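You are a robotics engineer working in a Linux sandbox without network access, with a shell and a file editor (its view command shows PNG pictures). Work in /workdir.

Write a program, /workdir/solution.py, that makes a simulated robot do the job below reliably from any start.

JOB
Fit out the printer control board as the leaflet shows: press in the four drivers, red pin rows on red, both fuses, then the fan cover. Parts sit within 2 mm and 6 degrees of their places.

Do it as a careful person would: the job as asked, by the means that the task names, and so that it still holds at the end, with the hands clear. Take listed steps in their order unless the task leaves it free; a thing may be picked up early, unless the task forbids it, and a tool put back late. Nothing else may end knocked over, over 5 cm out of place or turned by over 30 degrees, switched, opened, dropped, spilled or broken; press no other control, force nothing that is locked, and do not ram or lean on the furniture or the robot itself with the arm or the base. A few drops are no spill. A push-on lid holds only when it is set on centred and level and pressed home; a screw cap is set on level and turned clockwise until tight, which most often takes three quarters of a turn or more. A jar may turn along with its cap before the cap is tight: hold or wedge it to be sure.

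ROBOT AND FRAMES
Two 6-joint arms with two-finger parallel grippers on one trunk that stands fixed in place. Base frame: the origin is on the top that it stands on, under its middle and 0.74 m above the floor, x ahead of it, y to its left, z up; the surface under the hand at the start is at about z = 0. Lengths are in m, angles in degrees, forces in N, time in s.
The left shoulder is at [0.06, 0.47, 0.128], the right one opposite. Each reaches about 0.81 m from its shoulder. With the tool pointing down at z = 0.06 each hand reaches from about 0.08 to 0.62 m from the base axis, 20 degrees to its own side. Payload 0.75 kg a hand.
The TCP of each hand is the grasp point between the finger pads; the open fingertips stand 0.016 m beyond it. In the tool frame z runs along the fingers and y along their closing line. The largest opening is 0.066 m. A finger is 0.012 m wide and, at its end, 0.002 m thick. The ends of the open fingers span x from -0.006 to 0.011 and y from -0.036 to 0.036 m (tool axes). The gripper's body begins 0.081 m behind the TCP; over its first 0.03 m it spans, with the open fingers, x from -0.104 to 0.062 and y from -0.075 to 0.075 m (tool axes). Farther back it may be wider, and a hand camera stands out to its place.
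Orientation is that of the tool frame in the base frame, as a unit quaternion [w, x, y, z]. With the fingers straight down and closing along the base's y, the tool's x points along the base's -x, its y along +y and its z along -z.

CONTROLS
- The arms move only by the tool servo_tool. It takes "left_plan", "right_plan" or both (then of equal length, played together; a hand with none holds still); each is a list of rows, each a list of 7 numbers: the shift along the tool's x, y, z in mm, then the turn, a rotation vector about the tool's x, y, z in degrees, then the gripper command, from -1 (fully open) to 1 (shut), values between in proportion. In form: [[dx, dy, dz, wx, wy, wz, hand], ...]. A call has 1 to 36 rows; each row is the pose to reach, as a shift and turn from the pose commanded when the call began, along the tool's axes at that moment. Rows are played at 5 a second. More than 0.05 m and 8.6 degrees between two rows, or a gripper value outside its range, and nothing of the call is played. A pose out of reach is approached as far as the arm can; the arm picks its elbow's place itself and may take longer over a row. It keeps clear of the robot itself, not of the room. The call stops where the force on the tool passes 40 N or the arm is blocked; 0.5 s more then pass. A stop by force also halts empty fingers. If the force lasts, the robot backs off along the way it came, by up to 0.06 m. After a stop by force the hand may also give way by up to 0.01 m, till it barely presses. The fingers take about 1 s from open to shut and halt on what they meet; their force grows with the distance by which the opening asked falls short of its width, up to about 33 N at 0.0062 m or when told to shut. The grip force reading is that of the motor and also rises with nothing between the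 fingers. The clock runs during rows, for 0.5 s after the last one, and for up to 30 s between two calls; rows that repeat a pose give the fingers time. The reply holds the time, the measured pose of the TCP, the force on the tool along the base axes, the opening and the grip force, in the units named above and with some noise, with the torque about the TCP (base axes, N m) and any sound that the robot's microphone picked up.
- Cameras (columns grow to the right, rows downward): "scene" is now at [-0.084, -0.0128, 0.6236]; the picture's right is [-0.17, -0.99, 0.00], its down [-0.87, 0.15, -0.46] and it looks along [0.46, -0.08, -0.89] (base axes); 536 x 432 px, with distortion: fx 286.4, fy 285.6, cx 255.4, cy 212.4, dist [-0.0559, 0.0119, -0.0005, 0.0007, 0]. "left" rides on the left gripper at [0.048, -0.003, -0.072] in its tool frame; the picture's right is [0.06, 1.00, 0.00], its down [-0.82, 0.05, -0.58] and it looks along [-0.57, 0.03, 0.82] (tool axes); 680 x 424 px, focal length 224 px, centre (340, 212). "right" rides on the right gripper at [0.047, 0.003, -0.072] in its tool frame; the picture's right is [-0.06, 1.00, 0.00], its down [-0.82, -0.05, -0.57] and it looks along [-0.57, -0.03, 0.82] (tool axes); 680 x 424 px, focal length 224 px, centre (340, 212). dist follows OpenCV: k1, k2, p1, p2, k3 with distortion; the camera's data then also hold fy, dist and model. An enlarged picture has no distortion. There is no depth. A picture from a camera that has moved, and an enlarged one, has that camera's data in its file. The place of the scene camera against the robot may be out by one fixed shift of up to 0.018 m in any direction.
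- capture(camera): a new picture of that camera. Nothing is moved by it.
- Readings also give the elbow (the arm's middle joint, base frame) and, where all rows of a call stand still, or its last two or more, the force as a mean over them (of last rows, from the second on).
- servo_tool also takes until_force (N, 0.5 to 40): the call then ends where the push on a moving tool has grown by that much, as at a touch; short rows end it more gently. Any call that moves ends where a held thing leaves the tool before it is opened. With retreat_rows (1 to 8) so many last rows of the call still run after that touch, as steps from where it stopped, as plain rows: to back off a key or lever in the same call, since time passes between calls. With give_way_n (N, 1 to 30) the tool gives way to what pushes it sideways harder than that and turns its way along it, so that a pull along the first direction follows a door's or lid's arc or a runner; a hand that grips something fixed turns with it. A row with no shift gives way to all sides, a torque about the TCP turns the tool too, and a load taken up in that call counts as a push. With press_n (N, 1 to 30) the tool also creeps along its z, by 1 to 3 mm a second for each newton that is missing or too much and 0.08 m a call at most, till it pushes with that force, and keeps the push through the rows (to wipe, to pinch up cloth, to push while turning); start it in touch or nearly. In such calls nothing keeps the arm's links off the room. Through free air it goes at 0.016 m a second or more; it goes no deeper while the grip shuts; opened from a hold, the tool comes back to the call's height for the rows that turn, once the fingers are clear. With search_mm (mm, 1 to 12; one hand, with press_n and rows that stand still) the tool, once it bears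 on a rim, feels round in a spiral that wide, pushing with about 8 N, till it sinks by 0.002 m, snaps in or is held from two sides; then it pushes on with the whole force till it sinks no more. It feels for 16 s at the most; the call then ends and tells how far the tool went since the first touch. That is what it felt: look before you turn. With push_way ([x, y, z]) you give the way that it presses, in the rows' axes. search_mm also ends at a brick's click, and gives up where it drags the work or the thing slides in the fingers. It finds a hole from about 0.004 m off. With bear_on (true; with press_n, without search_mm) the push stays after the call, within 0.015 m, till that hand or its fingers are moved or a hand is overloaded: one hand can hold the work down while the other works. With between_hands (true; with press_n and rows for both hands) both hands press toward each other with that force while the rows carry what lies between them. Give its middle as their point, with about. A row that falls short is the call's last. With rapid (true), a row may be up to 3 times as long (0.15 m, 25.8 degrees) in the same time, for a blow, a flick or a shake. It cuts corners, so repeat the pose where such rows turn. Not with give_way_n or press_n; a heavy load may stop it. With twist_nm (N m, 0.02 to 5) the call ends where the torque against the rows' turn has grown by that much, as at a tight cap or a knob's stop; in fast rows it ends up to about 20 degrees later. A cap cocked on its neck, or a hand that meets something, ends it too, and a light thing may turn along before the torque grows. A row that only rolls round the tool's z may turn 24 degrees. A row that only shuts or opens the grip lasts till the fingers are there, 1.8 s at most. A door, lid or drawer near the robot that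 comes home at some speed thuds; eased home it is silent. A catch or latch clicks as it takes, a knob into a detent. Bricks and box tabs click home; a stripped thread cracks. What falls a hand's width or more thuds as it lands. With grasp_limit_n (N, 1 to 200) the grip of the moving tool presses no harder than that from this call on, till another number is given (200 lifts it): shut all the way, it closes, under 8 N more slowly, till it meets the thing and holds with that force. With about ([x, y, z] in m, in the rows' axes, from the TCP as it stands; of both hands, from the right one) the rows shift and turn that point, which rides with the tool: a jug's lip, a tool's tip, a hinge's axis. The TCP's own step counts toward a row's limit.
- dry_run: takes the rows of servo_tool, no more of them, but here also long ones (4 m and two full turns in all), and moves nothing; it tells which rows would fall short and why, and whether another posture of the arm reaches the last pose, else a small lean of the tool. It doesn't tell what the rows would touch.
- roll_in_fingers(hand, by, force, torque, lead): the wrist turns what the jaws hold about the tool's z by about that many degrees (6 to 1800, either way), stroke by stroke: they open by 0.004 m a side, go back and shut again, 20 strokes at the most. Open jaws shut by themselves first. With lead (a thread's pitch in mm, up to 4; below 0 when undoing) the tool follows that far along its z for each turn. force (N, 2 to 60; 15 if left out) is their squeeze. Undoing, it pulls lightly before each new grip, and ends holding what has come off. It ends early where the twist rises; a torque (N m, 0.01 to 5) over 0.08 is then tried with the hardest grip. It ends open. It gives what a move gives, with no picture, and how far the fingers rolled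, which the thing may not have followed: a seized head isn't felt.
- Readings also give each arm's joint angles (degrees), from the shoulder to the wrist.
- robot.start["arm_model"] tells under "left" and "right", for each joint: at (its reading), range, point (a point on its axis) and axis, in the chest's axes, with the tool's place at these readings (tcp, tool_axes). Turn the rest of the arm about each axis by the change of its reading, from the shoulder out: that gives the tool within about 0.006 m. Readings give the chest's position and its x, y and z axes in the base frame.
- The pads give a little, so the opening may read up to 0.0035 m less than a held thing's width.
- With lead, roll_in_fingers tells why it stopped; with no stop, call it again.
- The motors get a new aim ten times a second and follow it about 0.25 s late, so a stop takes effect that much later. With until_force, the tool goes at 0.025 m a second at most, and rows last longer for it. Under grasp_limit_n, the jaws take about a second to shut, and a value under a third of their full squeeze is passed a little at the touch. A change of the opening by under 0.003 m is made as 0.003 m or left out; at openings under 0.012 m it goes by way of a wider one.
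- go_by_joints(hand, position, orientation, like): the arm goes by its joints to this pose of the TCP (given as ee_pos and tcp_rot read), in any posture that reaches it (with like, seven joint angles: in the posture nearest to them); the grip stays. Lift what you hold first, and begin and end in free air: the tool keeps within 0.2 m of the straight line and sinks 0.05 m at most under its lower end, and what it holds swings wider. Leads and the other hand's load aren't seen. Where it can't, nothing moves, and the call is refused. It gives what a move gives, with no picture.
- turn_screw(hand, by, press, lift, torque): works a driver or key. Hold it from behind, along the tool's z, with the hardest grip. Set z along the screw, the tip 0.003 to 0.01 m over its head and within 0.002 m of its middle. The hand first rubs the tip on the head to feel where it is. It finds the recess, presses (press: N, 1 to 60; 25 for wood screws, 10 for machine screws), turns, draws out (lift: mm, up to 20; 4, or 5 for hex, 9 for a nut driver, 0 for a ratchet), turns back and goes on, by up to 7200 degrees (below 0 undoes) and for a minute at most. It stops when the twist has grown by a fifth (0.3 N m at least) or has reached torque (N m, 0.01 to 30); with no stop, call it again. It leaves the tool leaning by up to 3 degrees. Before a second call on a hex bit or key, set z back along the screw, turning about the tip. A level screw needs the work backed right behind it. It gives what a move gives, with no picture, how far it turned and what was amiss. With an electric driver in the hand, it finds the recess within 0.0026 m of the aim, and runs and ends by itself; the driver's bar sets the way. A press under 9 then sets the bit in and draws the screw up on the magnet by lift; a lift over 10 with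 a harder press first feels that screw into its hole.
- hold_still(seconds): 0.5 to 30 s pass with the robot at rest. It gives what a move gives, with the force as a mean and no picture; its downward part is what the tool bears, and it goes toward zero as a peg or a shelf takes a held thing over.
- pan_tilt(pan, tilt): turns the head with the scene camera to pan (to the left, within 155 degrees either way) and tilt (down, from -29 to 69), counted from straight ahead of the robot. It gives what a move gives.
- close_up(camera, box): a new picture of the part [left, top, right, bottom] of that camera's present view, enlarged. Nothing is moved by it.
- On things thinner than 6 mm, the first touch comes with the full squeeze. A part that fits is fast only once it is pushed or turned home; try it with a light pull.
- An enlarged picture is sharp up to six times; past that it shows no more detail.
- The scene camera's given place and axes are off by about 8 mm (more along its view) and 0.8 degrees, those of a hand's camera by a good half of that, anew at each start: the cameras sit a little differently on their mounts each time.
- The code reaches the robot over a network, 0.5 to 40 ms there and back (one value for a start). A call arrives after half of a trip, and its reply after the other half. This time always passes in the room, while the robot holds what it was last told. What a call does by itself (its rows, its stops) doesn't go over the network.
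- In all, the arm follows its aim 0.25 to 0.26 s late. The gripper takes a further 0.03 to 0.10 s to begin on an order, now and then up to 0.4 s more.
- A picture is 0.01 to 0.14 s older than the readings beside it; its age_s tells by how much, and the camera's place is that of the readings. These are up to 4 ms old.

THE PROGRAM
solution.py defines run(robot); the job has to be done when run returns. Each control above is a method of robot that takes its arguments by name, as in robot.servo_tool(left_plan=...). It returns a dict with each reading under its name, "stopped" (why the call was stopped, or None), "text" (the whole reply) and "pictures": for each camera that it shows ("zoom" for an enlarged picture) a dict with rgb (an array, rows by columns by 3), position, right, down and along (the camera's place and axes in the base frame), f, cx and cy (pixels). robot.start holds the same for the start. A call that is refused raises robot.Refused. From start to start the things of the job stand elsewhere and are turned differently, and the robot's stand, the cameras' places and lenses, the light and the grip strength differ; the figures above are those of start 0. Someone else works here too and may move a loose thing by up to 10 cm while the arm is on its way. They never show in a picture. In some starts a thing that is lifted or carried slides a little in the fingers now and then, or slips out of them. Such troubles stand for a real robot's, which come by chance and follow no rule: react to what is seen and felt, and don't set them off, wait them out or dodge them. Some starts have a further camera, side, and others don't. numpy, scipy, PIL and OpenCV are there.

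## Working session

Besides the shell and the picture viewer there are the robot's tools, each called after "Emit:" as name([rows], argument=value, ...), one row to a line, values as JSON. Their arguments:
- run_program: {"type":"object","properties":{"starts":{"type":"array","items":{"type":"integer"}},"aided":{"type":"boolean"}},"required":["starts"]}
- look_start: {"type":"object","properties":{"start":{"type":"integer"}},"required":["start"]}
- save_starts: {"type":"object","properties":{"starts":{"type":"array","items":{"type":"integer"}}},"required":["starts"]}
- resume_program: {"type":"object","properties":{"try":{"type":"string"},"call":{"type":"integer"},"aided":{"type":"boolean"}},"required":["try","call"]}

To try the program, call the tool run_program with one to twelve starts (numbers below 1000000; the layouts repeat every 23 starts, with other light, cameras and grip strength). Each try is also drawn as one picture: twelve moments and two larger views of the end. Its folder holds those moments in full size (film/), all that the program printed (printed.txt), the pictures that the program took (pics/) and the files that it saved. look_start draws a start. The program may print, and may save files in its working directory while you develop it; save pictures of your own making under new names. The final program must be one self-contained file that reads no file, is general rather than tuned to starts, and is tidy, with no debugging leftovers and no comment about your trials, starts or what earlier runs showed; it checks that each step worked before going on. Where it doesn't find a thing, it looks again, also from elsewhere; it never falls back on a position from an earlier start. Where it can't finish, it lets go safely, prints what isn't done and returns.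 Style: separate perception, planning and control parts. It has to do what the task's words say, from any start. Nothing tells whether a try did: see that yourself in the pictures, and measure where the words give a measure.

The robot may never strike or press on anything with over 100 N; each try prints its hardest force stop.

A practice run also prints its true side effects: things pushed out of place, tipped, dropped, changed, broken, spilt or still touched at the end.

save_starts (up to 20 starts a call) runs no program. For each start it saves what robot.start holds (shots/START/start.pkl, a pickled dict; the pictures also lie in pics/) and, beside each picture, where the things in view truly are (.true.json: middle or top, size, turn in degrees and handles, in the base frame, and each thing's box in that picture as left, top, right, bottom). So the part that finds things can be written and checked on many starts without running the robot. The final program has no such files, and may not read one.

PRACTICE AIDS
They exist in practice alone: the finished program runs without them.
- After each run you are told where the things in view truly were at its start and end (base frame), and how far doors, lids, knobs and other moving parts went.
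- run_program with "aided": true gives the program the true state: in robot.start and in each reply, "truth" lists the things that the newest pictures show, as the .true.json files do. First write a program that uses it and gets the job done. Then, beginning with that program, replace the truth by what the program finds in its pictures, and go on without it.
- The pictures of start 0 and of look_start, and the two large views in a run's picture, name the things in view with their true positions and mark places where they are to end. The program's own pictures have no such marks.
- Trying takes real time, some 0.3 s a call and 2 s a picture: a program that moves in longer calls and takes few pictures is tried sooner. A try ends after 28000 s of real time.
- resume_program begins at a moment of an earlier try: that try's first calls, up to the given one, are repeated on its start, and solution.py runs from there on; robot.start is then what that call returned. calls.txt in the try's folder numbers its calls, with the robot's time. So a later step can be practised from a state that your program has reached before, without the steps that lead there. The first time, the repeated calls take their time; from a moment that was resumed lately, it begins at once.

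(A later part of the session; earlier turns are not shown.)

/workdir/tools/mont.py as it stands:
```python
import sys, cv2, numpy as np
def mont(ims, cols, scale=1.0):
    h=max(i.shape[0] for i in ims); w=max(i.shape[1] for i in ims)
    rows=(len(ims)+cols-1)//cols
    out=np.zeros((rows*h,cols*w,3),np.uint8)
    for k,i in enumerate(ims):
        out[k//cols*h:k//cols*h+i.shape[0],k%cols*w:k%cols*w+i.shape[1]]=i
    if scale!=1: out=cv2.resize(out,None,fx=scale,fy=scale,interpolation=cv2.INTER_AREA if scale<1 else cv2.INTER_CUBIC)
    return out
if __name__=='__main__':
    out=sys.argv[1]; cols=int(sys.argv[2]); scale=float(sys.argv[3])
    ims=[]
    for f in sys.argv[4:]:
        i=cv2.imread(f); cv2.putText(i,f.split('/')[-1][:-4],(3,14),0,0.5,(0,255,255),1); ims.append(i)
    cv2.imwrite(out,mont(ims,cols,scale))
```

```bash
cd /workdir; cat src/f_planning.py
```

```text
# ======================================================================================
# Planning: grasps, the moves that bring a part to its seat, and ways through the air
# ======================================================================================

FINGER = np.array([(16, -2.5, 9.4, 2), (8, -6, 11, 4), (-24, -8, 18, 17.5), (-78, -14, 25, 24)])   # z, x range, thickness
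BODY = np.array([point for xs, ys, zs in (
    ((-20, 5, 30), range(-75, 76, 15), (-81, -106)),                    # rail
    ((-104, -83, -62, -41), range(-30, 31, 20), (-96, -144)),           # housing
    ((46, 62), (-22, 0, 22), (-70, -98)),                               # camera
    ((-45, 0, 45), (-45, -22, 0, 22, 45), (-130, -165, -200)),          # wrist
) for point in itertools.product(xs, ys, zs)]) * MM
RISE = 45 * MM                                                          # from where a part or a seat is approached
BEST_LEAN = turn(Y, 12)[:, 2]                                           # "down" in the tool frame when seating a part


def finger_points(opening, levels=(16, 12, 8, 3, -3, -10, -17, -24, -40, -58, -78)):
    points = []
    for z in levels:
        low, high, thick = (np.interp(-z, -FINGER[:, 0], FINGER[:, i]) for i in (1, 2, 3))
        points += [(x, side * (opening / MM / 2 + y), z)
                   for x in (low, (low + high) / 2, high) for y in (0, thick) for side in (-1, 1)]
    return np.array(points) * MM


def transform_all(frames, points):
    return points @ np.swapaxes(frames[..., :3, :3], -1, -2) + frames[..., None, :3, 3]


def clearances(relief, tools, *openings):
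    """For tool poses: how high the fingers stay over the things on the table, and the gripper's body over all."""
    fingers = transform_all(tools, np.vstack([finger_points(opening) for opening in openings]))
    body = transform_all(tools, BODY)
    ground = relief.under(fingers, relief.fine)
    return (np.where(ground > 0, fingers[..., 2] - ground, 1.0).min(-1),
            (body[..., 2] - relief.under(body, relief.coarse)).min(-1))


def crowding(arm, tools):
    """How deep, from 0 to 1, tool poses lie in the zones that the robot keeps clear round an arm's base and the mast."""
    points = transform_all(tools, np.vstack([BODY[::3], finger_points(40 * MM, (16, -40))[::3]]))
    gaps = [np.linalg.norm(np.maximum(np.abs(points - middle) - half, 0), axis=-1).min(-1) for middle, half in (
        (arm.kinematics.shoulder * [1, 1, 0], (0.08, 0.08, 0.07)), (0 * Z, (0.02, 0.02, 0.06)))]
    return np.clip((50 * MM - np.min(gaps, axis=0)) / (35 * MM), 0, 1)


def posture_costs(arm, relief, tools, *openings):
    """How awkward these tool poses are for an arm: from 0 for easy to infinite."""
    above = tools.copy()
    above[:, 2, 3] += RISE + 15 * MM
    (q, room), (high_q, high_room) = arm.reach(tools), arm.reach(above)
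    room = np.minimum(room, high_room)
    usable = (room > 0.09) & (np.abs(q - high_q).max(1) < 0.9) & (np.abs(q[:, 3]) < 2.0) & (tools[:, 2, 2] < -0.52)
    costs, tools = np.full(len(tools), np.inf), tools[usable]
    fingers, body = clearances(relief, tools, *openings)
    costs[usable] = np.where((body < 3 * MM) | (fingers < -10 * MM), np.inf,
                             np.maximum(1 - body / (15 * MM), 0) ** 2 + np.maximum(-fingers, 0) / (2 * MM)
                             + np.maximum(1 - room[usable] / 0.35, 0) ** 2 + 0.3 * (1 + tools[:, 2, 2])
                             + 3 * crowding(arm, tools) ** 2)
    for shunned in arm.stops + arm.misses:
        costs[usable] += 1.5 * np.exp((tools[:, :3, 2] @ shunned[:3, 2] - 1) / 0.03
                                      - np.sum((tools[:, :2, 3] - shunned[:2, 3]) ** 2, 1) / (40 * MM) ** 2)
    return costs


def floor_of(model, place):
    """The level plane under a part, in its own frame: normal and offset."""
    return (*place[2, :3], (model.shape.corners @ place[2, :3]).min() + 0.5 * MM)


SEAT_FLOOR = (0.0, 0.0, 1.0, 0.5 * MM)


class Grasps:
    """The ways to pinch a part by one grip: from all round the closing line, either way up."""

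    def __init__(self, grip):
        self.grip, self.opening, self.width = grip, grip.opening * MM, grip.width * MM
        closing, first = np.eye(3)[grip.axis], X if grip.axis == 2 else -Z
        self.rotations = np.array([axes_from(side * closing, turn(closing, angle) @ first)
                                   for angle in range(0, 360, 4) for side in (-1, 1)])
        self.face = MM * np.array(list(itertools.product(*(
            [np.mean(extent)] if axis == grip.axis else np.linspace(*extent, 11) for axis, extent in enumerate(grip.box)))))
        self.area = np.prod(np.ptp(grip.box, axis=1)) / grip.width

    def covered(self, origins, axes):
        """How much of the face (mm^2) a finger covers, for origins and axes of the tool in the part's frame."""
        local = (self.face - origins[..., None, :]) @ axes / MM
        behind = 16 - local[..., 2]
        inside = np.minimum(behind, np.minimum(local[..., 0] + 1.5 + 0.15 * behind, 9.4 + 0.2 * behind - local[..., 0]))
        return np.clip(inside + 0.5, 0, 1).mean(-1) * self.area

    def deepest(self, floors):
        """For each way, the tool's pose in the part's frame that covers most of the face and keeps the fingers
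        above the floors; with the area (mm^2) covered."""
        middle, axes = self.face.mean(0), self.rotations
        sideways = np.linspace(-8, 8, 33)[:, None] * MM
        origins = middle - axes @ TIP + sideways[..., None] * axes[:, :, 0]
        corners = np.einsum("kij,pj->kpi", axes, np.vstack([finger_points(width, (16, 8, 0))
                                                            for width in (self.opening, self.width)]))
        depth = np.full(origins.shape[:2], 7 * MM)
        for *normal, offset in [*floors, (*Z, self.grip.lowest * MM)]:
            slack = origins @ normal + (corners @ normal).min(1) - offset
            depth = np.minimum(depth, slack / np.maximum(-axes[:, :, 2] @ normal, 1e-3))
        origins = origins + depth[..., None] * axes[:, :, 2]
        area = self.covered(origins, axes)
        best, ways = (area * (1 - 12 * np.abs(sideways))).argmax(0), np.arange(len(axes))
        tools = np.tile(np.eye(4), (len(axes), 1, 1))
        tools[:, :3, :3], tools[:, :3, 3] = axes, origins[best, ways]
        return tools, area[best, ways]


@dataclass
class Move:
    """One arm takes a thing by one way of one grip and sets it down at the end pose, which may be its seat."""
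    arm: object
    thing: Thing
    grasps: Grasps
    way: int
    end: np.ndarray
    seating: bool
    cost: float
    held: np.ndarray = None     # the thing's pose in the tool frame, once it is taken
    imprint: Imprint = None

    @property
    def holding(self):
        return self.arm.command > 0.9 and self.arm.opening > max(self.grasps.width - 5 * MM, 1 * MM)

    def grasp(self):
        """The tool's pose in the part's frame, for where the part lies now."""
        model = self.thing.model
        floors = [floor_of(model, self.thing.place), SEAT_FLOOR if self.seating else floor_of(model, self.end)]
        return self.grasps.deepest(floors)[0][self.way]


def free_spots(relief, count):
    """Well spread spots on the table with the most room around them."""
    room = cv2.distanceTransform((relief.heights == 0).astype(np.uint8), cv2.DIST_L2, 3) * MM
    spots = np.array([(x, y, 0) for x in np.arange(0.15, 0.44, 0.01) for y in np.arange(-0.38, 0.26, 0.01)])
    worth = np.minimum(relief.under(spots, room), 0.1)
    chosen = []
    while len(chosen) < count and worth.max() > 28 * MM:
        chosen.append((spots[worth.argmax()], worth.max()))
        worth[np.linalg.norm(spots - chosen[-1][0], axis=1) < 50 * MM] = 0
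    return chosen


def stations(thing, relief):
    """Where else a thing can be set down on the way: for each of its landings, its poses and their costs."""
    model, spots, groups = thing.model, free_spots(relief, 16), []
    for rest in model.landings:
        places = np.array([model.resting(rest, yaw, spot) for spot, _ in spots for yaw in range(0, 360, 20)])
        costs = np.repeat([0.2 - 2 * room for _, room in spots], 18)
        if spots:
            clear = relief.under(transform_all(places, model.shape.edge_points[::8]), relief.coarse).max(1) == 0
            clear &= [distance > 25 * MM or angle > 25 for distance, angle in (gap(thing.place, place) for place in places)]
            if clear.any():
                groups.append((places[clear], costs[clear]))
    return groups


def lies_free(thing, relief):
    """Whether a thing lies in one of its rests on the bare table, where its pose can be seen beyond doubt."""
    model = thing.model
    return (relief.under(apply(thing.place, model.shape.edge_points), relief.fine).max() == 0
            and angle_between(model.nearest_rest(thing.place)[2], thing.place[2, :3]) < 8
            and thing.corners[:, 2].min() < 3 * MM)


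def plan_move(thing, arms, relief, seat=None, shun=None):
    """The first of the cheapest moves that bring a thing to a seat, or None.

    Without a seat the aim is any station; shun then gives the added cost of its poses.
    """
    model = thing.model
    groups = [(thing.place[None], np.zeros(1))] + stations(thing, relief)
    floors = [floor_of(model, places[0]) for places, _ in groups]
    if seat is not None:
        groups.append((np.array([seat @ pose(turn(Z, yaw)) for yaw in (0, 180)[:1 + model.symmetric]]), np.zeros(1)))
        floors.append(SEAT_FLOOR)
    options = []
    for rank, grasps in enumerate(map(Grasps, model.grips)):
        pairs = {}
        for a, b in itertools.combinations_with_replacement(range(len(groups)), 2):
            tools, area = grasps.deepest([floors[a], floors[b]])
            pairs[a, b] = pairs[b, a] = np.where(area > 7, 1 + rank + 8 / np.maximum(area, 1), np.inf)
            if a == b:
                pairs[a] = tools
        for arm in arms:
            reach = [posture_costs(arm, relief, (places[:, None] @ pairs[a]).reshape(-1, 4, 4), grasps.opening,
                                   *[grasps.width] * (a == 0)).reshape(len(places), -1) + costs[:, None]
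                     for a, (places, costs) in enumerate(groups)]
            if seat is not None:
                reach[-1] += 6 * (1 + pairs[len(groups) - 1][:, 2, :3] @ BEST_LEAN)
            options.append((arm, grasps, pairs, reach))
    ends = range(1, len(groups))
    to_go = {b: shun(groups[b][0]) if seat is None else np.full(len(groups[b][0]), 0 if b == ends[-1] else np.inf)
             for b in ends}
    for _ in range(2 if seat is not None else 0):
        for a in ends[:-1]:
            for _, _, pairs, reach in options:
                onward = np.min([pairs[a, b] + (reach[b] + to_go[b][:, None]).min(0) for b in ends], axis=0)
                to_go[a] = np.minimum(to_go[a], (reach[a] + onward).min(1))
    moves = []
    for (arm, grasps, pairs, reach), b in itertools.product(options, ends):
        seating = seat is not None and b == ends[-1]
        costs = reach[0] + pairs[0, b] + reach[b] + to_go[b][:, None] + 5 * (seating and not lies_free(thing, relief))
        index, way = np.unravel_index(costs.argmin(), costs.shape)
        moves.append(Move(arm, thing, grasps, way, groups[b][0][index], seating, costs.min()))
    best = min(moves, key=lambda move: move.cost, default=None)
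    return best if best and np.isfinite(best.cost) else None


def plan_step(scene, arms, model, seat):
    """The next move toward a seat: of a part of this model, or of another one that is in the way. None if none helps."""

    def cheapest(without):
        moves = [plan_move(thing, arms, scene.relief([thing, without]), seat) for thing in scene.of(model)]
        return min(filter(None, moves), key=lambda move: move.cost, default=None)

    def distance(thing, point):
        return np.linalg.norm((apply(thing.place, thing.model.shape.edge_points) - point)[:, :2], axis=1).min()

    def aside(thing, points):
        return plan_move(thing, arms, scene.relief([thing]), shun=lambda places: sum(
            4 * np.maximum(1 - np.linalg.norm(places[:, :3, 3] - point, axis=1) / 0.2, 0) for point in points))

    points = [seat[:3, 3]] + [thing.middle for thing in scene.of(model)]
    others = sorted((thing for thing in scene.loose if thing.model is not model and not scene.in_own_seat(thing)),
                    key=lambda thing: min(distance(thing, point) for point in points))
    for thing in others:
        if distance(thing, points[0]) < 30 * MM and thing.corners[:, 2].max() > seat[2, 3]:
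            return aside(thing, points)
    move = cheapest(None)
    for thing in others[:2] if move is None or move.cost > 7 else []:
        freed = cheapest(thing)
        clearing = aside(thing, points) if freed else None
        if clearing and (move is None or clearing.cost + freed.cost < move.cost):
            return clearing
    return move


def plan_press(arms, relief, seat, height, yaw, opening):
    """The arm and the upright tool pose, at a yaw or opposite, that best bring the fingertips to a height over a seat."""
    tools = np.array([seat @ pointing_down([0, 0, height], yaw + half) @ pose(None, -TIP) for half in (0, 180)])
    costs = np.array([posture_costs(arm, relief, tools, opening)
                      + 5 * np.linalg.norm(seat[:3, 3] - arm.kinematics.shoulder) for arm in arms])
    if not np.isfinite(costs.min()):
        raise Interrupted("a seat is out of reach")
    arm, tool = np.unravel_index(costs.argmin(), costs.shape)
    return arms[arm], tools[tool]


def plan_way(arm, relief, goal, carried=None):
    """Joint targets that take the hand through free air to a tool pose, as low as is safe; or None.

    carried are points of a held thing in the tool frame.
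    """
    points = np.vstack([finger_points(max(arm.opening, 0)), BODY] + ([] if carried is None else [carried]))

    def room(q):
        spots = apply(arm.kinematics.forward(q + arm.offsets), points)
        return (spots[:, 2] - relief.under(spots, relief.coarse)).min()

    def crowded(q):
        return crowding(arm, arm.kinematics.forward(q + arm.offsets))

    def free(*corners):
        legs = (np.linspace(a, b, int(np.abs(b - a).max() / 0.04) + 2) for a, b in zip(corners, corners[1:]))
        return all(room(q) > needed and arm.overhang(q) < allowed and crowded(q) < tight for leg in legs for q in leg)

    def exits(tool, q, height, steps):
        vias = (arm.reach(shifted(tool, step + Z * max(height - tool[2, 3], 0))) for step in steps)
        return [via for via, reach in vias if reach > 0.02 and free(q, via)] or [q]

    first, last = arm.q, arm.joints_for(goal)
    needed = min(20 * MM, room(first) - 2 * MM, room(last) - 2 * MM)
    allowed = max(arm.overhang(first), arm.overhang(last), 0) + 8 * MM
    tight = max(crowded(first), crowded(last)) + 0.3
    home = arm.joints_for(pointing_down([0.26, arm.outward * 0.22, 0.22]))
    sidesteps = [0 * X] + [turn(Z, yaw)[:, 0] * length for length in (0.05, 0.12) for yaw in range(0, 360, 45)]
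    for steps, detour, height in itertools.product((sidesteps[:1], sidesteps), ([], [home]), (0, 0.08, 0.11, 0.14, 0.18, 0.23)):
        for out, back in itertools.product(exits(arm.tool, first, height, steps), exits(goal, last, height, steps)):
            if free(out, *detour, back):
                return [out, *detour, back, last]
    return None
```

```bash
cd /workdir; cat src/e_scene.py
```

```text
# ======================================================================================
# Perception: the parts and what else stands on the table
# ======================================================================================

UPRIGHT = belief(2, 6)      # how far off a part may be that has been put into its seat
EVERY_WAY = [turn(Z, 137.5 * i) @ [math.sqrt(1 - z * z), 0, z] for i, z in enumerate(np.linspace(-0.98, 0.98, 60))]


DEBUG = []
@dataclass(eq=False)
class Thing:
    model: Model
    place: np.ndarray
    snapped: bool = False     # whether it was heard to go home

    @property
    def middle(self):
        return apply(self.place, self.model.shape.middle)

    @property
    def corners(self):
        return apply(self.place, self.model.shape.corners)


def stands_in(thing, seat):
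    """Whether a thing stands in a seat, the right way round, though maybe not yet home."""
    model, place = thing.model, inverse(seat) @ thing.place
    heading = abs(place[0, 0]) if model.symmetric else place[0, 0]
    return (np.linalg.norm(place[:2, 3]) < 2 * MM and place[2, 3] < model.lead_in
            and heading > math.cos(math.radians(14)) and angle_between(place[:3, 2], Z) < 14)


def patches(view, mask, joined):
    """For each patch of a mask: its spot on the table, its area (mm^2), its pixels and a window around it."""
    labels, _ = ndimage.label(cv2.dilate(mask.astype(np.uint8), np.ones((joined, joined))))
    for index, window in enumerate(ndimage.find_objects(labels), 1):
        window = tuple(slice(max(part.start - 10, 0), part.stop + 10) for part in window)
        own = (labels[window] == index) & mask[window]
        spot = view.on_plane((np.argwhere(own).mean(0) + [window[0].start, window[1].start])[::-1], 7 * MM)
        if -0.05 < spot[0] < 0.58 and abs(spot[1]) < 0.56:
            yield spot * [1, 1, 0], own.sum() * (apply(inverse(view.camera), spot)[2] / view.picture.f / MM) ** 2, own, window


def candidate_spots(view, explained):
    """Patches that the explained blocks do not account for: (spot, whether it may be the cover, table around it)."""
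    red, blue, green, purple, table = map(view.picture.likeness, ("red", "blue", "green", "purple", "table"))
    open_view = ~view.outline(np.vstack([explained, view.fingers]), 3)
    spots = []
    for spot, area, own, window in patches(view, (red + blue + green + purple > 0.5) & open_view, 7):
        if area > 14 and (area < 900 or red[window][own].mean() > 0.6):
            spots.append((spot, area >= 900, table[window][~own].mean()))
    for spot, area, own, window in patches(view, (table < 0.5) & open_view, 3):
        if 60 < area < 900 and all(np.linalg.norm(spot - other[0]) > 12 * MM for other in spots):
            spots.append((spot, False, table[window][~own].mean()))
    return sorted(spots, key=lambda entry: not entry[1])


def settled(model, place, camera):
    """The pose made exact by the knowledge that a part lies on the table, or at least not in it."""
    middle, rotation, rest = apply(place, model.shape.middle), place[:3, :3], model.nearest_rest(place)
    ray = middle - camera[:3, 3]
    low = apply(place, model.shape.corners)[:, 2].min()
    if angle_between(rest[2], place[2, :3]) < 6 and low < 0.8 * MM - 0.006 * ray[2]:
        rotation = rest
    elif low > 0:
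        return place
    height = -((model.shape.corners - model.shape.middle) @ rotation[2]).min()
    middle = middle + ray * np.clip((height - middle[2]) / ray[2], -0.04, 0.02)
    return pose(rotation, [*middle[:2], height] - rotation @ model.shape.middle)


def match_part(view, picture, model, places, leeway, prior=belief(20, 15), thorough=False):
    """Fits a part near the best of some poses; if thorough, also tilted from the best fits.

    Returns the area (mm^2) that matches its colours, the support of its edges and its pose in the base frame.
    """
    cell, reaches = (2 * MM, (8, 6, 4, 3, 2, 1.5, 1, 0.6)) if model.large else (0.8 * MM, (2.5, 2, 1.5, 1, 1, 0.6, 0.4))
    unseen = view.accounted(picture)
    ranked = scan(model.shape, [inverse(view.camera) @ place for place in places], picture, cell, leeway, unseen)
    starts = [view.camera @ place for score, place in ranked[:5 + len(places) // 12] if score > 0.6 * ranked[0][0] > 0]

    def match(start):
        place = view.fit(model.shape, start, [picture], reaches, prior).place
        area = max([score for score, _ in scan(model.shape, [place], picture, cell / 2, cell / 4, unseen)], default=0.0)
        support, count = edge_support(model.shape, place, picture, view.hidden)
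        return max(area, 10) * support ** 3 * count ** 0.5, area, support, view.camera @ place

    matches = [(0.0, 0.0, 0.0, None)] + [match(start) for start in starts + places[:len(places) < 10]]
    for _, _, _, place in sorted(matches[1:], key=lambda entry: -entry[0])[:3 * thorough]:
        middle = apply(place, model.shape.middle)
        matches += [match(pose(turn(axis, 16), middle) @ shifted(place, -middle)) for axis in (X, -X, Y, -Y)]
    return max(matches, key=lambda entry: entry[0])[1:]


def identify(view, spot, models, any_pose=False):
    """The part, of one of these models, that lies near a spot; or None."""
    large = models[0].large
    picture = view.enlarge(spot + Z * models[0].shape.radius / 3, 140 * MM if large else 28 * MM)
    pixel = (np.linalg.norm(view.camera[:3, 3] - spot) / picture.f / MM) ** 2
    found = []
    for model in models:
        if picture.likeness(model.colour)[~view.accounted(picture)].sum() * pixel < 30:
            continue
        rests = model.rests
        if any_pose:
            rests = rests + [align(up, Z) for up in EVERY_WAY if up[0] > -0.1 or not model.symmetric]
        places = [model.resting(rest, yaw, spot) for rest in rests for yaw in range(0, 360, 10 if large else 15)]
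        area, support, place = match_part(view, picture, model, places, 70 * MM if large else 16 * MM,
                                          thorough=any_pose)
        if DEBUG: DEBUG.append(f'{model.name[:2]}{model.name.split()[1][0]} {area:.0f} {support:.2f}')
        if area > (1200 if large else 50) and support > 0.5:
            if -16 * MM < apply(place, model.shape.corners)[:, 2].min() < (60 if any_pose else 6) * MM:
                found.append((area * support, Thing(model, settled(model, place, view.camera))))
    return max(found, key=lambda entry: entry[0])[1] if found else None


def track(view, model, guess, leeway, prior):
    """The pose of a part that is expected near a guess; or None."""
    middle = apply(guess, model.shape.middle)
    picture = view.enlarge(apply(guess, model.shape.corners), leeway)
    places = [pose(turn(Z, angle), middle) @ shifted(guess, -middle) for angle in (0, -10, 10, -20, 20)]
    _, support, place = match_part(view, picture, model, places, leeway, prior)
    return place if support > 0.52 else None


def close_fit(view, picture, shape, guess):
    """The pose of a part that lies between the open fingers, near a guess; or None."""
    lying = belief((1.0, 1.0, 0.7), (0.7, 0.7, 3.0), view.camera[:3, :3].T)
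    steps, local = np.linspace(-4, 4, 33) * MM, inverse(view.camera) @ guess
    shifts = np.array(list(itertools.product(steps, steps, [0])))
    aligned = view.camera @ shifted(local, shifts[edge_supports(shape, local, picture, view.hidden, shifts)[0].argmax()])
    fine, wide = (0.8, 0.5, 0.4), (4, 3, 2, 1.5, 1, 0.6, 0.4)
    places = [view.fit(shape, start, [picture], reaches, lying).place
              for start, reaches in ((guess, fine), (guess, wide), (aligned, fine))]
    supports = [edge_support(shape, place, picture, view.hidden)[0] for place in places]
    place = view.camera @ places[np.argmax(supports)]
    keep(view, shape, places[np.argmax(supports)], picture, 'take', guess)
    note('take', max(supports), np.array(supports), (apply(place, shape.middle) - apply(guess, shape.middle)) * 1000, np.degrees(rotvec(place @ inverse(guess))))
    return place if max(supports) > 0.45 else None


class Imprint:
    """The edges that a part showed as it was taken, laid on its shape. They tell how it has slid in the fingers."""

    def __init__(self, view, picture, thing):
        shape = self.shape = thing.model.shape
        self.random = np.random.default_rng(0)
        place, ways = inverse(view.camera) @ thing.place, picture.edges()
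        clear = (np.linalg.norm(ways, axis=2) > 0.6) & view.outline(thing.corners, 3, picture)
        pixels = self.random.permutation(np.argwhere(clear & ~view.outline(view.fingers, 3, picture)))[:1500, ::-1]
        depths = np.min([shape.cast(place, picture.rays(pixels + step))[0]
                         for step in ((0, 0), (3, 0), (-3, 0), (0, 3), (0, -3))], axis=0)
        pixels, depths = pixels[np.isfinite(depths)], depths[np.isfinite(depths)]
        self.points = apply(inverse(place), picture.rays(pixels) * depths[:, None])
        self.ways = ways[pixels[:, 1], pixels[:, 0]]

    def locate(self, view, held):
        """The part's pose in the tool frame, last known as held, and the share of the edges that are found there."""
        picture = view.enlarge(apply(view.tool @ held, self.shape.corners), 7 * MM)
        lens, points = inverse(view.eye.mount), apply(held, self.points) - TIP
        shown = np.flatnonzero(~view.hidden(apply(lens, points + TIP)))[:600]
        if len(shown) < 40:
            return held, 0.0
        points, ways = points[shown], self.ways[shown]
        usual = np.array([0.4 * MM, 0.3 * MM, 0.4 * MM, 0.004, 0.015, 0.01])
        sliding = usual * [10, 1, 10, 1, 7, 1]

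        def agreement(motions, field):
            moved = points @ Rotation.from_rotvec(-motions[:, 3:]).as_matrix() + motions[:, None, :3] + TIP
            return np.sum(sample(field, picture.project(apply(lens, moved))) * ways, 2).sum(1) / np.sum(ways ** 2)

        def worth(motions, field):
            still, slid = (0.5 * np.sum((motions / spread) ** 2, 1) for spread in (usual, sliding))
            return 100 * agreement(motions, field) - np.minimum(still, 5 + slid)

        coarse, fine = picture.edges(4.0), picture.edges()
        wide = self.random.normal(0, sliding, (6000, 6)) * [1, 0, 1, 0, 1, 0]
        results = []
        for start in [np.zeros(6), *wide[np.argsort(-worth(wide, coarse))[:4]]]:
            motions = start + self.random.normal(0, usual, (300, 6))
            for _ in range(8):
                best = motions[np.argsort(-worth(motions, fine))[:30]]
                motions = self.random.multivariate_normal(best[:10].mean(0), 1.5 * np.cov(best.T), 300)
            results.append(best.mean(0))
        motion = results[worth(np.array(results), fine).argmax()]
        return pose(rot(motion[3:]), TIP + motion[:3]) @ shifted(held, -TIP), float(agreement(motion[None], fine)[0])


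class Relief:
    """How high things stand over the table, on a millimetre grid."""

    ORIGIN = np.array([-0.25, -0.75])
    SIZE = (1000, 1400)
    LEVELS = np.array([0, 3, 6, 9, 12, 16, 20, 26, 33, 41, 50, 60]) * MM
    SLOPE = 1.45      # what is taller than the top level is taken to rise like a leaflet on its stand,
    BACK = 0.46       # and beyond this x to go on rising to the back of the bench

    def __init__(self, heights):
        self.heights = heights
        self.fine = cv2.dilate(heights, cv2.getStructuringElement(cv2.MORPH_ELLIPSE, (5, 5)))
        self.coarse = cv2.dilate(heights, cv2.getStructuringElement(cv2.MORPH_ELLIPSE, (23, 23)))

    @classmethod
    def carve(cls, views, known):
        """Heights of all that is neither table nor known blocks: space is free where a view sees through it."""
        free = np.zeros((len(cls.LEVELS),) + cls.SIZE, bool)
        for view in views:
            picture, world = view.picture, inverse(view.camera)
            through = (picture.likeness("table") > 0.5) & (picture.likeness("dark") < 0.9) | view.outline(known, 2)
            through &= ~view.outline(view.fingers, 2)
            through = cv2.morphologyEx(through.astype(np.uint8), cv2.MORPH_OPEN, np.ones((3, 3)))
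            lens = np.array([[picture.f, 0, picture.centre[0]], [0, picture.f, picture.centre[1]], [0, 0, 1]])
            for seen, level in zip(free, cls.LEVELS):
                plane = np.column_stack([world[:3, 1] * MM, world[:3, 0] * MM, apply(world, [*cls.ORIGIN, level])])
                depth = np.add.outer(plane[2, 1] * np.arange(cls.SIZE[0]), plane[2, 0] * np.arange(cls.SIZE[1]) + plane[2, 2])
                seen |= (depth > 0.03) & (cv2.warpPerspective(through, lens @ plane, cls.SIZE[::-1],
                                                              flags=cv2.WARP_INVERSE_MAP | cv2.INTER_NEAREST) > 0)
        free[-1] = True
        covered = cv2.morphologyEx((~free[0]).astype(np.uint8), cv2.MORPH_OPEN, np.ones((4, 4)))
        heights = cls.LEVELS[free.argmax(0)] * covered
        tall, run = heights == cls.LEVELS[-1], cv2.distanceTransform(covered, cv2.DIST_L2, 3)
        back = slice(int((cls.BACK - cls.ORIGIN[0]) / MM), None)
        tall[back] = np.maximum.accumulate(ndimage.binary_opening(tall[back], np.ones((9, 9))))
        run[back] = np.maximum(run[back], np.cumsum(tall[back], axis=0))
        return np.where(tall, np.clip(cls.SLOPE * run * MM, cls.LEVELS[-1], 0.28), heights).astype(np.float32)

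    @classmethod
    def raised(cls, heights, blocks):
        """A relief of these heights with blocks (corners in the base frame) added."""
        layer = np.zeros_like(heights)
        for corners in sorted(np.reshape(blocks, (-1, 8, 3)), key=lambda corners: corners[:, 2].max()):
            fill_outline(layer, (corners[:, :2] - cls.ORIGIN)[:, ::-1] / MM, float(corners[:, 2].max()))
        return cls(np.maximum(heights, layer))

    @classmethod
    def under(cls, points, layer):
        cells = np.clip(np.round((points[..., :2] - cls.ORIGIN) / MM).astype(int), 0, np.array(cls.SIZE) - 1)
        return layer[cells[..., 0], cells[..., 1]]


class Scene:
    """The board, the parts that are loose or seated, and the heights of everything else."""

    def __init__(self, board, pillars):
        self.board, self.pillars = board, pillars
        self.loose, self.seated = [], []
        self.doubtful = []
        self.clutter = np.zeros(Relief.SIZE, np.float32)

    def blocks(self, without=()):
        things = [thing.corners for thing in self.loose + self.seated if thing not in without]
        return np.vstack([apply(self.board, BOARD.corners), self.pillars] + things)

    def relief(self, without=()):
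        return Relief.raised(self.clutter, self.blocks(without))

    def bench_edge(self, side):
        """How far to one side the bench was seen to reach; a wall may stand beyond."""
        spots = np.stack(np.meshgrid(np.arange(0.25, 0.45, 0.01), side * np.arange(0.45, 0.64, 0.005)), axis=-1)
        bare = (Relief.under(spots, self.clutter) == 0).mean(1) > 0.4
        return 0.45 + 0.005 * int(np.cumprod(bare).sum())

    def of(self, model):
        return [thing for thing in self.loose if thing.model is model]

    def over_board(self, point, margin):
        return bool(np.all(np.abs(apply(inverse(self.board), point)[:2]) < BOARD.corners[:, :2].max(0) + margin))

    def screened(self, view):
        """A view that knows of the board and of what is seated on it."""
        for shape, place in [(BOARD, self.board)] + [(thing.model.shape, thing.place) for thing in self.seated]:
            view = view.past(shape, place)
        return view

    def doubts(self, large):
        """The doubtful spots of the table that no known part accounts for, the most promising first."""
        groups = []
        for spot, _, table in (entry for entry in self.doubtful if entry[1] == large):
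            near = [group for group in groups if np.linalg.norm(group[0] - spot) < (50 if large else 14) * MM]
            if near:
                near[0][1] += table
            elif all(np.linalg.norm(thing.corners - spot, axis=1).min() > 10 * MM for thing in self.loose):
                groups.append([spot, table])
        return [spot for spot, _ in sorted(groups, key=lambda group: -group[1])
                if spot[0] < Relief.BACK or Relief.under(spot, self.clutter) <= Relief.LEVELS[-1] + MM]

    def board_spots(self, large):
        """Spots that cover the board, at the heights where a fallen part comes to rest."""
        grid = [(0, 0, 22)] if large else itertools.product((-45, -15, 15, 45), (-75, -45, -15, 15, 45, 75), [12])
        return list(apply(self.board, np.array(list(grid)) * MM))

    def open_steps(self):
        """The steps that are not yet done: label, model and seat."""
        steps = [(label, model, self.board @ seat) for label, model, seat in STEPS]
        return [step for step in steps if not any(stands_in(thing, step[2]) for thing in self.seated)]

    def in_own_seat(self, thing):
        return any(model is thing.model and stands_in(thing, seat) for _, model, seat in self.open_steps())

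    def distrust(self, point):
        """Counts the seated parts near a point as loose again, so that they are checked and pressed anew."""
        for thing in [thing for thing in self.seated if np.linalg.norm(thing.middle - point) < 32 * MM]:
            self.seated.remove(thing)
            self.loose.append(thing)

    def missing(self):
        models = [model for _, model, _ in STEPS]
        for thing in self.loose + self.seated:
            models.remove(thing.model)
        return list(dict.fromkeys(models))

    def examine(self, view, spot, large, any_pose=False):
        """Takes in the missing part that lies near a spot, if one does."""
        models = [model for model in self.missing() if model.large == large]
        thing = identify(self.screened(view), spot, models, any_pose) if models else None
        if thing is None or any(np.linalg.norm(thing.middle - other.middle) < 8 * MM
                                for other in self.loose + self.seated if other.model.large == large):
            return False
        self.loose.append(thing)
        return True

    def examine_seats(self, view, large):
        """Takes in the missing parts of a size that stand in their seats."""
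        for _, model, seat in self.open_steps():
            if model.large == large and model in self.missing() and not any(stands_in(t, seat) for t in self.loose):
                place = track(self.screened(view), model, shifted(seat, Z * 1.5 * MM), 4 * MM, UPRIGHT)
                if place is not None and stands_in(Thing(model, place), seat):
                    self.loose.append(Thing(model, place))

    def take_in(self, view):
        """Identifies the things that a view shows well and that lie free; the rest is noted as doubtful."""
        for spot, large, table in candidate_spots(view, self.blocks()):
            if any(np.linalg.norm(thing.corners - spot, axis=1).min() < 8 * MM for thing in self.loose):
                continue
            around = spot + (70 * MM if large else 12 * MM) * np.array([X, Y, -X, -Y, 0 * Z])
            near = np.linalg.norm((spot - view.camera[:3, 3])[:2]) < 0.25
            if not (near and table > 0.3 and view.pixels(around)[1].all() and self.examine(view, spot, large)):
                self.doubtful.append((spot, large, table))
```

```bash
cd /workdir; cat src/h_control.py; cat tools/lib.py; cat exp/common.py exp/full.py
```

```text
# ======================================================================================
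# Control: moves of a soft arm with friction in its joints
# ======================================================================================

def quaternion(frame):
    return np.roll(Rotation.from_matrix(frame[:3, :3]).as_quat(), 1).tolist()


class Arm:
    """One arm and its gripper. Poses are true ones: the joint readings with their calibrated offsets."""

    STIFFNESS = np.array([43.0, 265.0, 227.0, 14.0, 37.0, 10.0])      # N m per radian
    JITTER = np.radians([0.06, 0.10, 0.15, 0.09, 0.15, 0.13])         # scatter of a joint after a move
    SHOULDER = np.array([0, 1, 0, 0, 0, 0])
    WIDEST = 66 * MM

    def __init__(self, robot, side):
        self.robot, self.side = robot, side
        self.outward = 1 if side == "left" else -1
        self.kinematics = Kinematics(robot.start["arm_model"][side], np.array(robot.start["chest position"]))
        self.offsets = np.zeros(6)
        self.bias = np.zeros((2, 6))
        self.elbow_room = 0.075       # how far outward of the shoulder the upper arm may lean
        self.command = -1.0
        self.aim = None
        self.stops = []               # tool poses at which it was stopped
        self.misses = []              # tool poses of the grasps that failed since the last good move
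        self.snaps = 0                # how often a part was heard to snap home
        self.take(robot.start)

    def take(self, reply):
        """Keeps the readings of a reply."""
        self.reply = reply
        self.snaps += "snap" in (reply.get("heard") or "")
        w, x, y, z = reply[self.side + "_tcp_rot"]
        self.read_tool = pose(Rotation.from_quat([x, y, z, w]).as_matrix(), reply[self.side + "_ee_pos"])
        self.q = self.kinematics.refine(self.kinematics.from_reading(reply[self.side + "_joint angles"]),
                                        self.read_tool)
        self.opening = reply[self.side + "_opening"]
        self.force = np.array(reply[self.side + "_wrist_force"])

    @property
    def tool(self):
        return self.kinematics.forward(self.q + self.offsets)

    def overhang(self, q):
        """How much farther outward than is safe the top of the upper arm leans."""
        return self.outward * self.kinematics.upper * np.sin(q[..., 1]) * np.sin(q[..., 0]) - self.elbow_room

    def reach(self, tools):
        """Joint angles for tool poses and the room (radians) left to the joints' limits and to the wall."""
        q, room = self.kinematics.solve(tools)
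        return q - self.offsets, np.minimum(room, 0.1 - 6 * self.overhang(q))

    def joints_for(self, tool):
        q, room = self.kinematics.solve(tool)
        if room < -0.04:
            raise Interrupted("a pose is out of reach")
        return q - self.offsets

    def lag(self, q, directions):
        """How far each joint comes to rest from its aim after moving in a direction (0: at ease, mid-band)."""
        tool, points, axes = self.kinematics.chain(q)
        load = sum(np.sum(np.cross(point - points, -weight * Z) * axes, 1) * (np.arange(6) < joints)
                   for point, weight, joints in ((points[2], 8.6, 2), (points[3], 8.2, 3), (tool[:3, 3], 4.2, 6)))
        middle = np.array([0.02, 0.15, 0.32, -0.02, 0.05, 0.0]) + load * [0, 0.16, 0, 0.5, 0.2, 0]
        half = np.array([0.17, 0.77, 0.50, 0.21, 0.32, 0.16]) + np.abs(load) * [0, 0.06, 0, 0, 0, 0]
        learnt = np.where(directions > 0, self.bias[0], np.where(directions < 0, self.bias[1], self.bias.mean(0)))
        return np.radians(middle - directions * half) + learnt

    def learn(self, target, directions):
        """Slowly adapts the friction model to joints that came to rest near a target."""
        miss = np.clip(self.q - target, -0.004, 0.004)
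        self.bias = np.clip(self.bias + 0.08 * miss * [directions > 0, directions < 0], -0.012, 0.012)

    def synchronise(self):
        """Makes the commanded pose known again. The hand has to be in free air."""
        aim = self.q - self.lag(self.q, np.zeros(6))
        tool = self.kinematics.forward(aim)
        self.take(self.robot.go_by_joints(hand=self.side, position=tool[:3, 3].tolist(), orientation=quaternion(tool),
                                          like=self.kinematics.to_reading(aim)))
        self.aim = aim

    def servo(self, rows):
        """Plays rows. Returns why they were not followed, or None."""
        self.take(self.robot.servo_tool(**{self.side + "_plan": rows}))
        return self.reply["stopped"] or ("out of reach" if "out of reach" in self.reply["text"] else None)

    def play(self, aims):
        """Sends joint aims as rows, with rows put in between where they lie too far apart."""
        if self.aim is None:
            self.synchronise()
        dense = [self.aim]
        for aim in aims:
            speeds = [self.kinematics.jacobian(q) @ (aim - dense[-1]) for q in np.linspace(dense[-1], aim, 5)]
            distance, angle = np.linalg.norm(np.reshape(speeds, (5, 2, 3)), axis=2).max(0)
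            count = int(max(distance / 0.04, angle / 0.13, np.abs(aim - dense[-1]).max() / 0.16)) + 1
            dense += list(np.linspace(dense[-1], aim, count + 1)[1:])
        for first in range(1, len(dense), 36):
            origin = inverse(self.kinematics.forward(self.aim))
            steps = [origin @ self.kinematics.forward(aim) for aim in dense[first:first + 36]]
            stopped = self.servo([[*(step[:3, 3] / MM).tolist(), *np.degrees(rotvec(step)).tolist(), self.command]
                                  for step in steps])
            self.aim = dense[first + len(steps) - 1]
            if stopped:
                self.stops.append(self.tool)
                self.recover()
                raise Interrupted(f"the {self.side} arm stopped: {stopped}")

    def recover(self):
        """After a stop, rises clear of what was touched."""
        up = self.read_tool[2, :3]
        for _ in range(3):
            height = self.read_tool[2, 3]
            self.servo([[*(up * rise).tolist(), 0, 0, 0, self.command] for rise in (10, 20, 35, 50)])
            if self.read_tool[2, 3] > height + 15 * MM:
                break
        self.aim = None
        self.synchronise()

    def follow(self, targets):
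        """Goes through joint targets, with each joint's aim led by its friction."""
        aims, resting, directions = [], self.q, np.zeros(6)
        for target in targets:
            driven = np.abs(target - resting) > 0.7 * self.JITTER
            directions = np.where(driven, np.sign(target - resting), directions)
            if not aims:
                aims.append(resting - self.lag(resting, 0.8 * directions))
            resting = np.where(driven, target, resting)
            aims.append(resting - self.lag(resting, directions))
        self.play(aims + aims[-1:])
        self.learn(resting, directions)

    def line(self, goal, step=8 * MM):
        start = self.tool
        distance, angle = gap(start, goal)
        count = int(max(distance / step, angle / 5)) + 1
        self.follow([self.joints_for(blend(start, goal, (i + 1) / count)) for i in range(count)])

    def swung(self, q, point, height):
        """These joint angles with the shoulder turned so that a point of the tool is at a height."""
        for _ in range(2):
            spot = apply(self.kinematics.forward(q + self.offsets), point)
            q = q + self.SHOULDER * (spot[2] - height) / np.linalg.norm((spot - self.kinematics.shoulder)[:2])
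        return q

    def nudge(self, target, extra=0.0):
        """Drives only the joints whose target differs from their angle; the rest are left at ease."""
        directions = np.sign(target - self.q)
        self.play([target - self.lag(target, directions) + directions * extra])

    def hover(self, goal, point, rise, step=8 * MM):
        """Goes straight to where a swing of the shoulder alone lowers a point of the tool by rise to the goal."""
        q = self.swung(self.joints_for(goal), point, apply(goal, point)[2] + rise)
        self.line(self.kinematics.forward(q + self.offsets), step)

    def line_up(self, goal, point, tolerance, turn_tolerance=0.6, tries=7):
        """From a hover, nudges as few joints as will do until that swing would meet the goal. Returns the miss.

        Every move scatters a little, while a joint that is left at ease stays where it is.
        """
        wanted = apply(goal, point)
        weights = 1 / np.array([tolerance] * 3 + [math.radians(turn_tolerance)] * 3)
        extra = -0.6 * self.JITTER
        for remaining in range(tries, -1, -1):
            tool, points, axes = self.kinematics.chain(self.swung(self.q, point, wanted[2]) + self.offsets)
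            spot = apply(tool, point)
            miss = weights * np.concatenate([wanted - spot, rotvec(goal @ inverse(tool))])
            if max(np.linalg.norm(miss[:3]), np.abs(miss[3:]).max()) < 1 or not remaining:
                return float(np.linalg.norm(wanted - spot))
            jacobian = weights[:, None] * np.vstack([np.cross(axes, spot - points).T, axes.T])
            scatter = np.sum((jacobian * self.JITTER) ** 2, axis=0) * (1 - self.SHOULDER)
            choices = []
            for chosen in list(itertools.product((0, 1), repeat=5))[1:]:
                used = np.insert(chosen, 1, 1)
                change = np.linalg.lstsq(jacobian * used, miss, rcond=1e-6)[0] * used
                choices.append((np.sum((jacobian @ change - miss) ** 2) + 0.4 * scatter @ used, change))
            before = self.q
            target = before + min(choices, key=lambda choice: choice[0])[1] * (1 - self.SHOULDER)
            if apply(self.kinematics.forward(target + self.offsets), point)[2] < wanted[2] + 0.5 * MM:
                target = self.swung(target, point, wanted[2] + 2 * MM)
            self.nudge(target, extra)
            stuck = np.abs(self.q - before) < 0.4 * np.abs(target - before)
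            extra = np.where(stuck, extra + 0.5 * self.JITTER, -0.6 * self.JITTER)

    def height(self, point):
        return apply(self.tool, point)[2]

    def feel_down(self, point, height, step=2 * MM, patience=1.0):
        """Sinks a point, with the shoulder alone, till it is at a height or is held up by more than friction."""
        q, level = self.q, self.height(point)
        radius = np.linalg.norm((apply(self.tool, point) - self.kinematics.shoulder)[:2])
        slack, margin = 0.005 * radius, patience * max(0.0055 * radius, 2.2 * MM)
        while height + 0.4 * MM < (before := self.height(point)) < level + slack + margin:
            level -= np.clip(before - height, 1 * MM, max(step, 0.004 * radius))
            target = self.swung(q, point, level)
            self.play([target - self.lag(target, self.SHOULDER)])
            if before - self.height(point) > 0.7 * step:
                slack = max(self.height(point) - level, 0.002 * radius)

    def relax(self):
        """Puts each joint's aim where the joint neither creeps nor is easily jogged."""
        self.play([self.q - self.lag(self.q, np.zeros(6))])

    def grip(self, opening):
        """Opens the fingers to a width; 0 shuts them with the full squeeze."""
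        self.relax()
        self.command = float(np.clip(1 - 2 * opening / self.WIDEST, -1, 1))
        self.play([self.aim, self.aim])

    def lean(self, q, point, force, rows=1):
        """Aims so that, resting at q, a point of the tool bears down with a force."""
        tool, points, axes = self.kinematics.chain(q + self.offsets)
        torques = np.cross(axes, apply(tool, point) - points) @ (-force * Z)
        aim = q + torques / self.STIFFNESS - self.lag(q, np.clip(torques / self.STIFFNESS / 0.004, -1, 1))
        self.play(list(np.linspace(self.aim, aim, rows + 1)[1:]))
import os,sys,glob,pickle
sys.path.insert(0,'/workdir/tools')
from mont import mont
for _f in sorted(glob.glob('/workdir/src/[a-y]_*.py')): exec(compile(open(_f).read(),_f,'exec'),globals())
exec(open('/workdir/exp/common.py').read(),globals())
import json
def load(path):
    d=json.load(open(path[:-4]+'.json')); d['rgb']=cv2.imread(path)[:,:,::-1]; return d
MODELS={m.name:m for _,m,_ in STEPS}
class FakeView(View):
    def __init__(s,e):
        s.e=e; s.picture=Picture(dict(rgb=cv2.imdecode(e['jpg'],1),f=e['f'],cx=e['centre'][0]+.5,cy=e['centre'][1]+.5),e['white'])
        s.eye=type('E',(),dict(mount=e['mount'])); s.screens=[(Shape(finger_blocks(e['opening'],0.5),20),np.eye(4))]
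        for shp,T in e['held']: s.screens.append((([m.shape for m in MODELS.values() if m.name==shp or m.shape.blocks.shape==shp]+[BOARD])[0],T))
    camera=property(lambda s:s.e['camera']); tool=property(lambda s:s.e['camera']@inverse(s.e['mount']))
    def enlarge(s,*a): return s.picture
def redo(e):
    un=lambda v: MODELS[v] if isinstance(v,str) else [un(x) for x in v] if isinstance(v,list) else v
    v=FakeView(e); return v,globals()[e['name']](v,*[un(a) for a in e['args']],**e['kw'])
def logs(run): return pickle.load(open(sorted(glob.glob(f'/workdir/runs/{run}*/log.pkl'),key=len)[0],'rb'))
def overlay(e,text=''):
    v=FakeView(e); r=e['result']; im=np.clip(v.picture.rgb[:,:,::-1]*170,0,255).astype(np.uint8).copy()
    if r is not None:
        sh,T=(MODELS[r[0]].shape,r[1]) if e['name']=='identify' else (BOARD,r) if e['name']=='sight_board' else (MODELS[e['args'][0]].shape,r)
        draw(sh,inverse(v.camera)@T,v.picture,im,hidden=v.hidden)
    return label(im,f"{text} {e['name'][:5]} t={e['t']:.0f}")
def load_scene(run):
    run,_,t=run.partition('@')
    d=pickle.load(open(sorted(glob.glob(f'/workdir/runs/{run}/scene*{t}*.pkl'))[-1],'rb'))
    robot=type('R',(),dict(start=d['start'])); arms=[]
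    for side,off,room in d['arms']:
        a=Arm(robot,side); a.offsets=off; a.elbow_room=room; arms.append(a)
    sc=Scene(d['board'],robot_blocks([a.kinematics.shoulder for a in arms])); sc.clutter=d['clutter'].astype(np.float32); sc.loose=[Thing(MODELS[n],p) for n,p in d['loose']]
    sc.seated=[Thing(MODELS[n],p) for n,p in d.get('seated',[])]
    return sc,arms


import pickle, time
np.set_printoptions(precision=2,suppress=True,linewidth=200)
down=pointing_down
def draw(shape,place,pic,im=None,col=(0,255,0),hidden=None):
    if im is None: im=np.clip(pic.rgb[:,:,::-1]*170,0,255).astype(np.uint8).copy()
    e=visible_edges(shape,place,pic,hidden)
    if len(e.index):
        _,px,n=edge_lines(shape,place,pic,e.index)
        for p,nn in zip(px,n):
            t=np.array([nn[1],-nn[0]])*2
            cv2.line(im,tuple(((p-t)*16).astype(int)),tuple(((p+t)*16).astype(int)),col,1,cv2.LINE_AA,4)
    return im
def label(im,text):
    cv2.putText(im,text,(3,18),0,0.55,(0,255,255),2); return im
def show_relief(scene,name):
    h=scene.relief().heights[200:850,250:1150][::-1,::-1]
    im=cv2.applyColorMap(np.clip(h*4000,0,255).astype(np.uint8),cv2.COLORMAP_TURBO); im[h==0]=0
    for t in scene.loose:
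        u=1149-(t.middle[1]+0.75)*1000; v=849-(t.middle[0]+0.25)*1000
        cv2.putText(im,t.model.name[:2]+t.model.name.split()[1][0].upper(),(int(u)+12,int(v)),0,0.5,(255,255,255),1)
    cv2.imwrite(name,im)
def tell(t): return f"{t.model.name[:2]}{t.model.name.split()[1][0].upper()}({t.middle[0]*1000:.0f},{t.middle[1]*1000:.0f},{t.middle[2]*1000:.1f};{math.degrees(math.atan2(t.place[1,0],t.place[0,0])):.0f},{angle_between(t.place[:3,2],Z):.0f})"
def tellm(m):
    if m is None: return 'no plan'
    g=m.grasp(); tl=lambda T: round(math.copysign(angle_between(T[:3,2],-Z),-T[2,0]))
    return f"{m.arm.side} grip{m.thing.model.grips.index(m.grasps.grip)} tilt {tl(m.thing.place@g)}->{tl(m.end@g)} to {'SEAT' if m.seating else tell(Thing(m.thing.model,m.end))} cost {m.cost:.2f}"
LOG=[]
def _hook(name):
    real=globals()[name]
    def wrapped(view,*a,**k):
        shots=[]; enl=view.enlarge
        def keep(*x): shots.append(enl(*x)); return shots[-1]
        view.enlarge=keep
        try: r=real(view,*a,**k)
        finally: del view.enlarge
        p=shots[0]; plain=lambda v: v.name if isinstance(v,Model) else [plain(x) for x in v] if isinstance(v,list) else v
        LOG.append(dict(name=name,t=view.eye.arm.reply['t'],args=[plain(x) for x in a],kw=k,camera=view.camera,mount=view.eye.mount,opening=view.eye.arm.opening,white=view.eye.white,
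            jpg=cv2.imencode('.png',np.round(p.rgb*view.eye.white).astype(np.uint8))[1],f=p.f,centre=p.centre,held=[(([m.name for _,m,_ in STEPS if m.shape is s]+['board'])[0],T) for s,T in view.screens[1:]],
            result=(r.model.name,r.place) if isinstance(r,Thing) else (view.camera@r.place if isinstance(r,Fit) else r)))
        return r
    globals()[name]=wrapped
def hooks():
    for n in ('identify','track','sight_board'): _hook(n)
def dump(): pickle.dump(LOG,open('log.pkl','wb'))
def note(*a): print(*[round(x,3) if isinstance(x,float) else x for x in a],file=open('notes.txt','a'))
def snap(j,arm,name,at=None,border=0.02):
    v=j.eyes[arm].look(); p=v.enlarge(at if at is not None else apply(v.tool,TIP),border)
    cv2.imwrite(name+'.png',label(np.clip(p.rgb[:,:,::-1]*170,0,255).astype(np.uint8).copy(),name))
def save_scene(j,name='scene.pkl'):
    sc=j.scene
    pickle.dump(dict(board=sc.board,pillars=sc.pillars,clutter=sc.clutter.astype(np.float16),loose=[(t.model.name,t.place) for t in sc.loose],seated=[(t.model.name,t.place) for t in sc.seated],
        t=j.working.reply['t'],arms=[(a.side,a.offsets,a.elbow_room) for a in j.arms],start={k:v for k,v in j.robot.start.items() if k!='pictures'}),open(name,'wb'))
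def keep(view,shape,place,pic,name,guess=None):
    t=view.eye.arm.reply['t']; p=pic
    if guess is not None:
        LOG.append(dict(name='take',t=t,args=[[m.name for _,m,_ in STEPS if m.shape is shape][0],guess],kw={},camera=view.camera,mount=view.eye.mount,opening=view.eye.arm.opening,white=view.eye.white,
            jpg=cv2.imencode('.png',np.round(p.rgb*view.eye.white).astype(np.uint8))[1],f=p.f,centre=p.centre,held=[(([m.name for _,m,_ in STEPS if m.shape is s]+['board'])[0],T) for s,T in view.screens[1:]],result=view.camera@place))
    cv2.imwrite(f'{name}{t:04.0f}.jpg',label(draw(shape,place,pic,hidden=view.hidden),f'{name} {t:.0f}'))
_run=run
MOVES=[]
_servo=Arm.servo
def _logged(self,rows):
    r=_servo(self,rows); MOVES.append((self.reply['t'],self.side,len(rows),self.q.copy(),None if self.aim is None else self.aim.copy(),self.force.copy(),self.opening,self.tool[:3,3].copy(),self.reply.get('heard'),r)); return r
Arm.servo=_logged
def run(robot):
    hooks()
    try: _run(robot)
    finally: dump(); pickle.dump(MOVES,open('moves.pkl','wb'))
```

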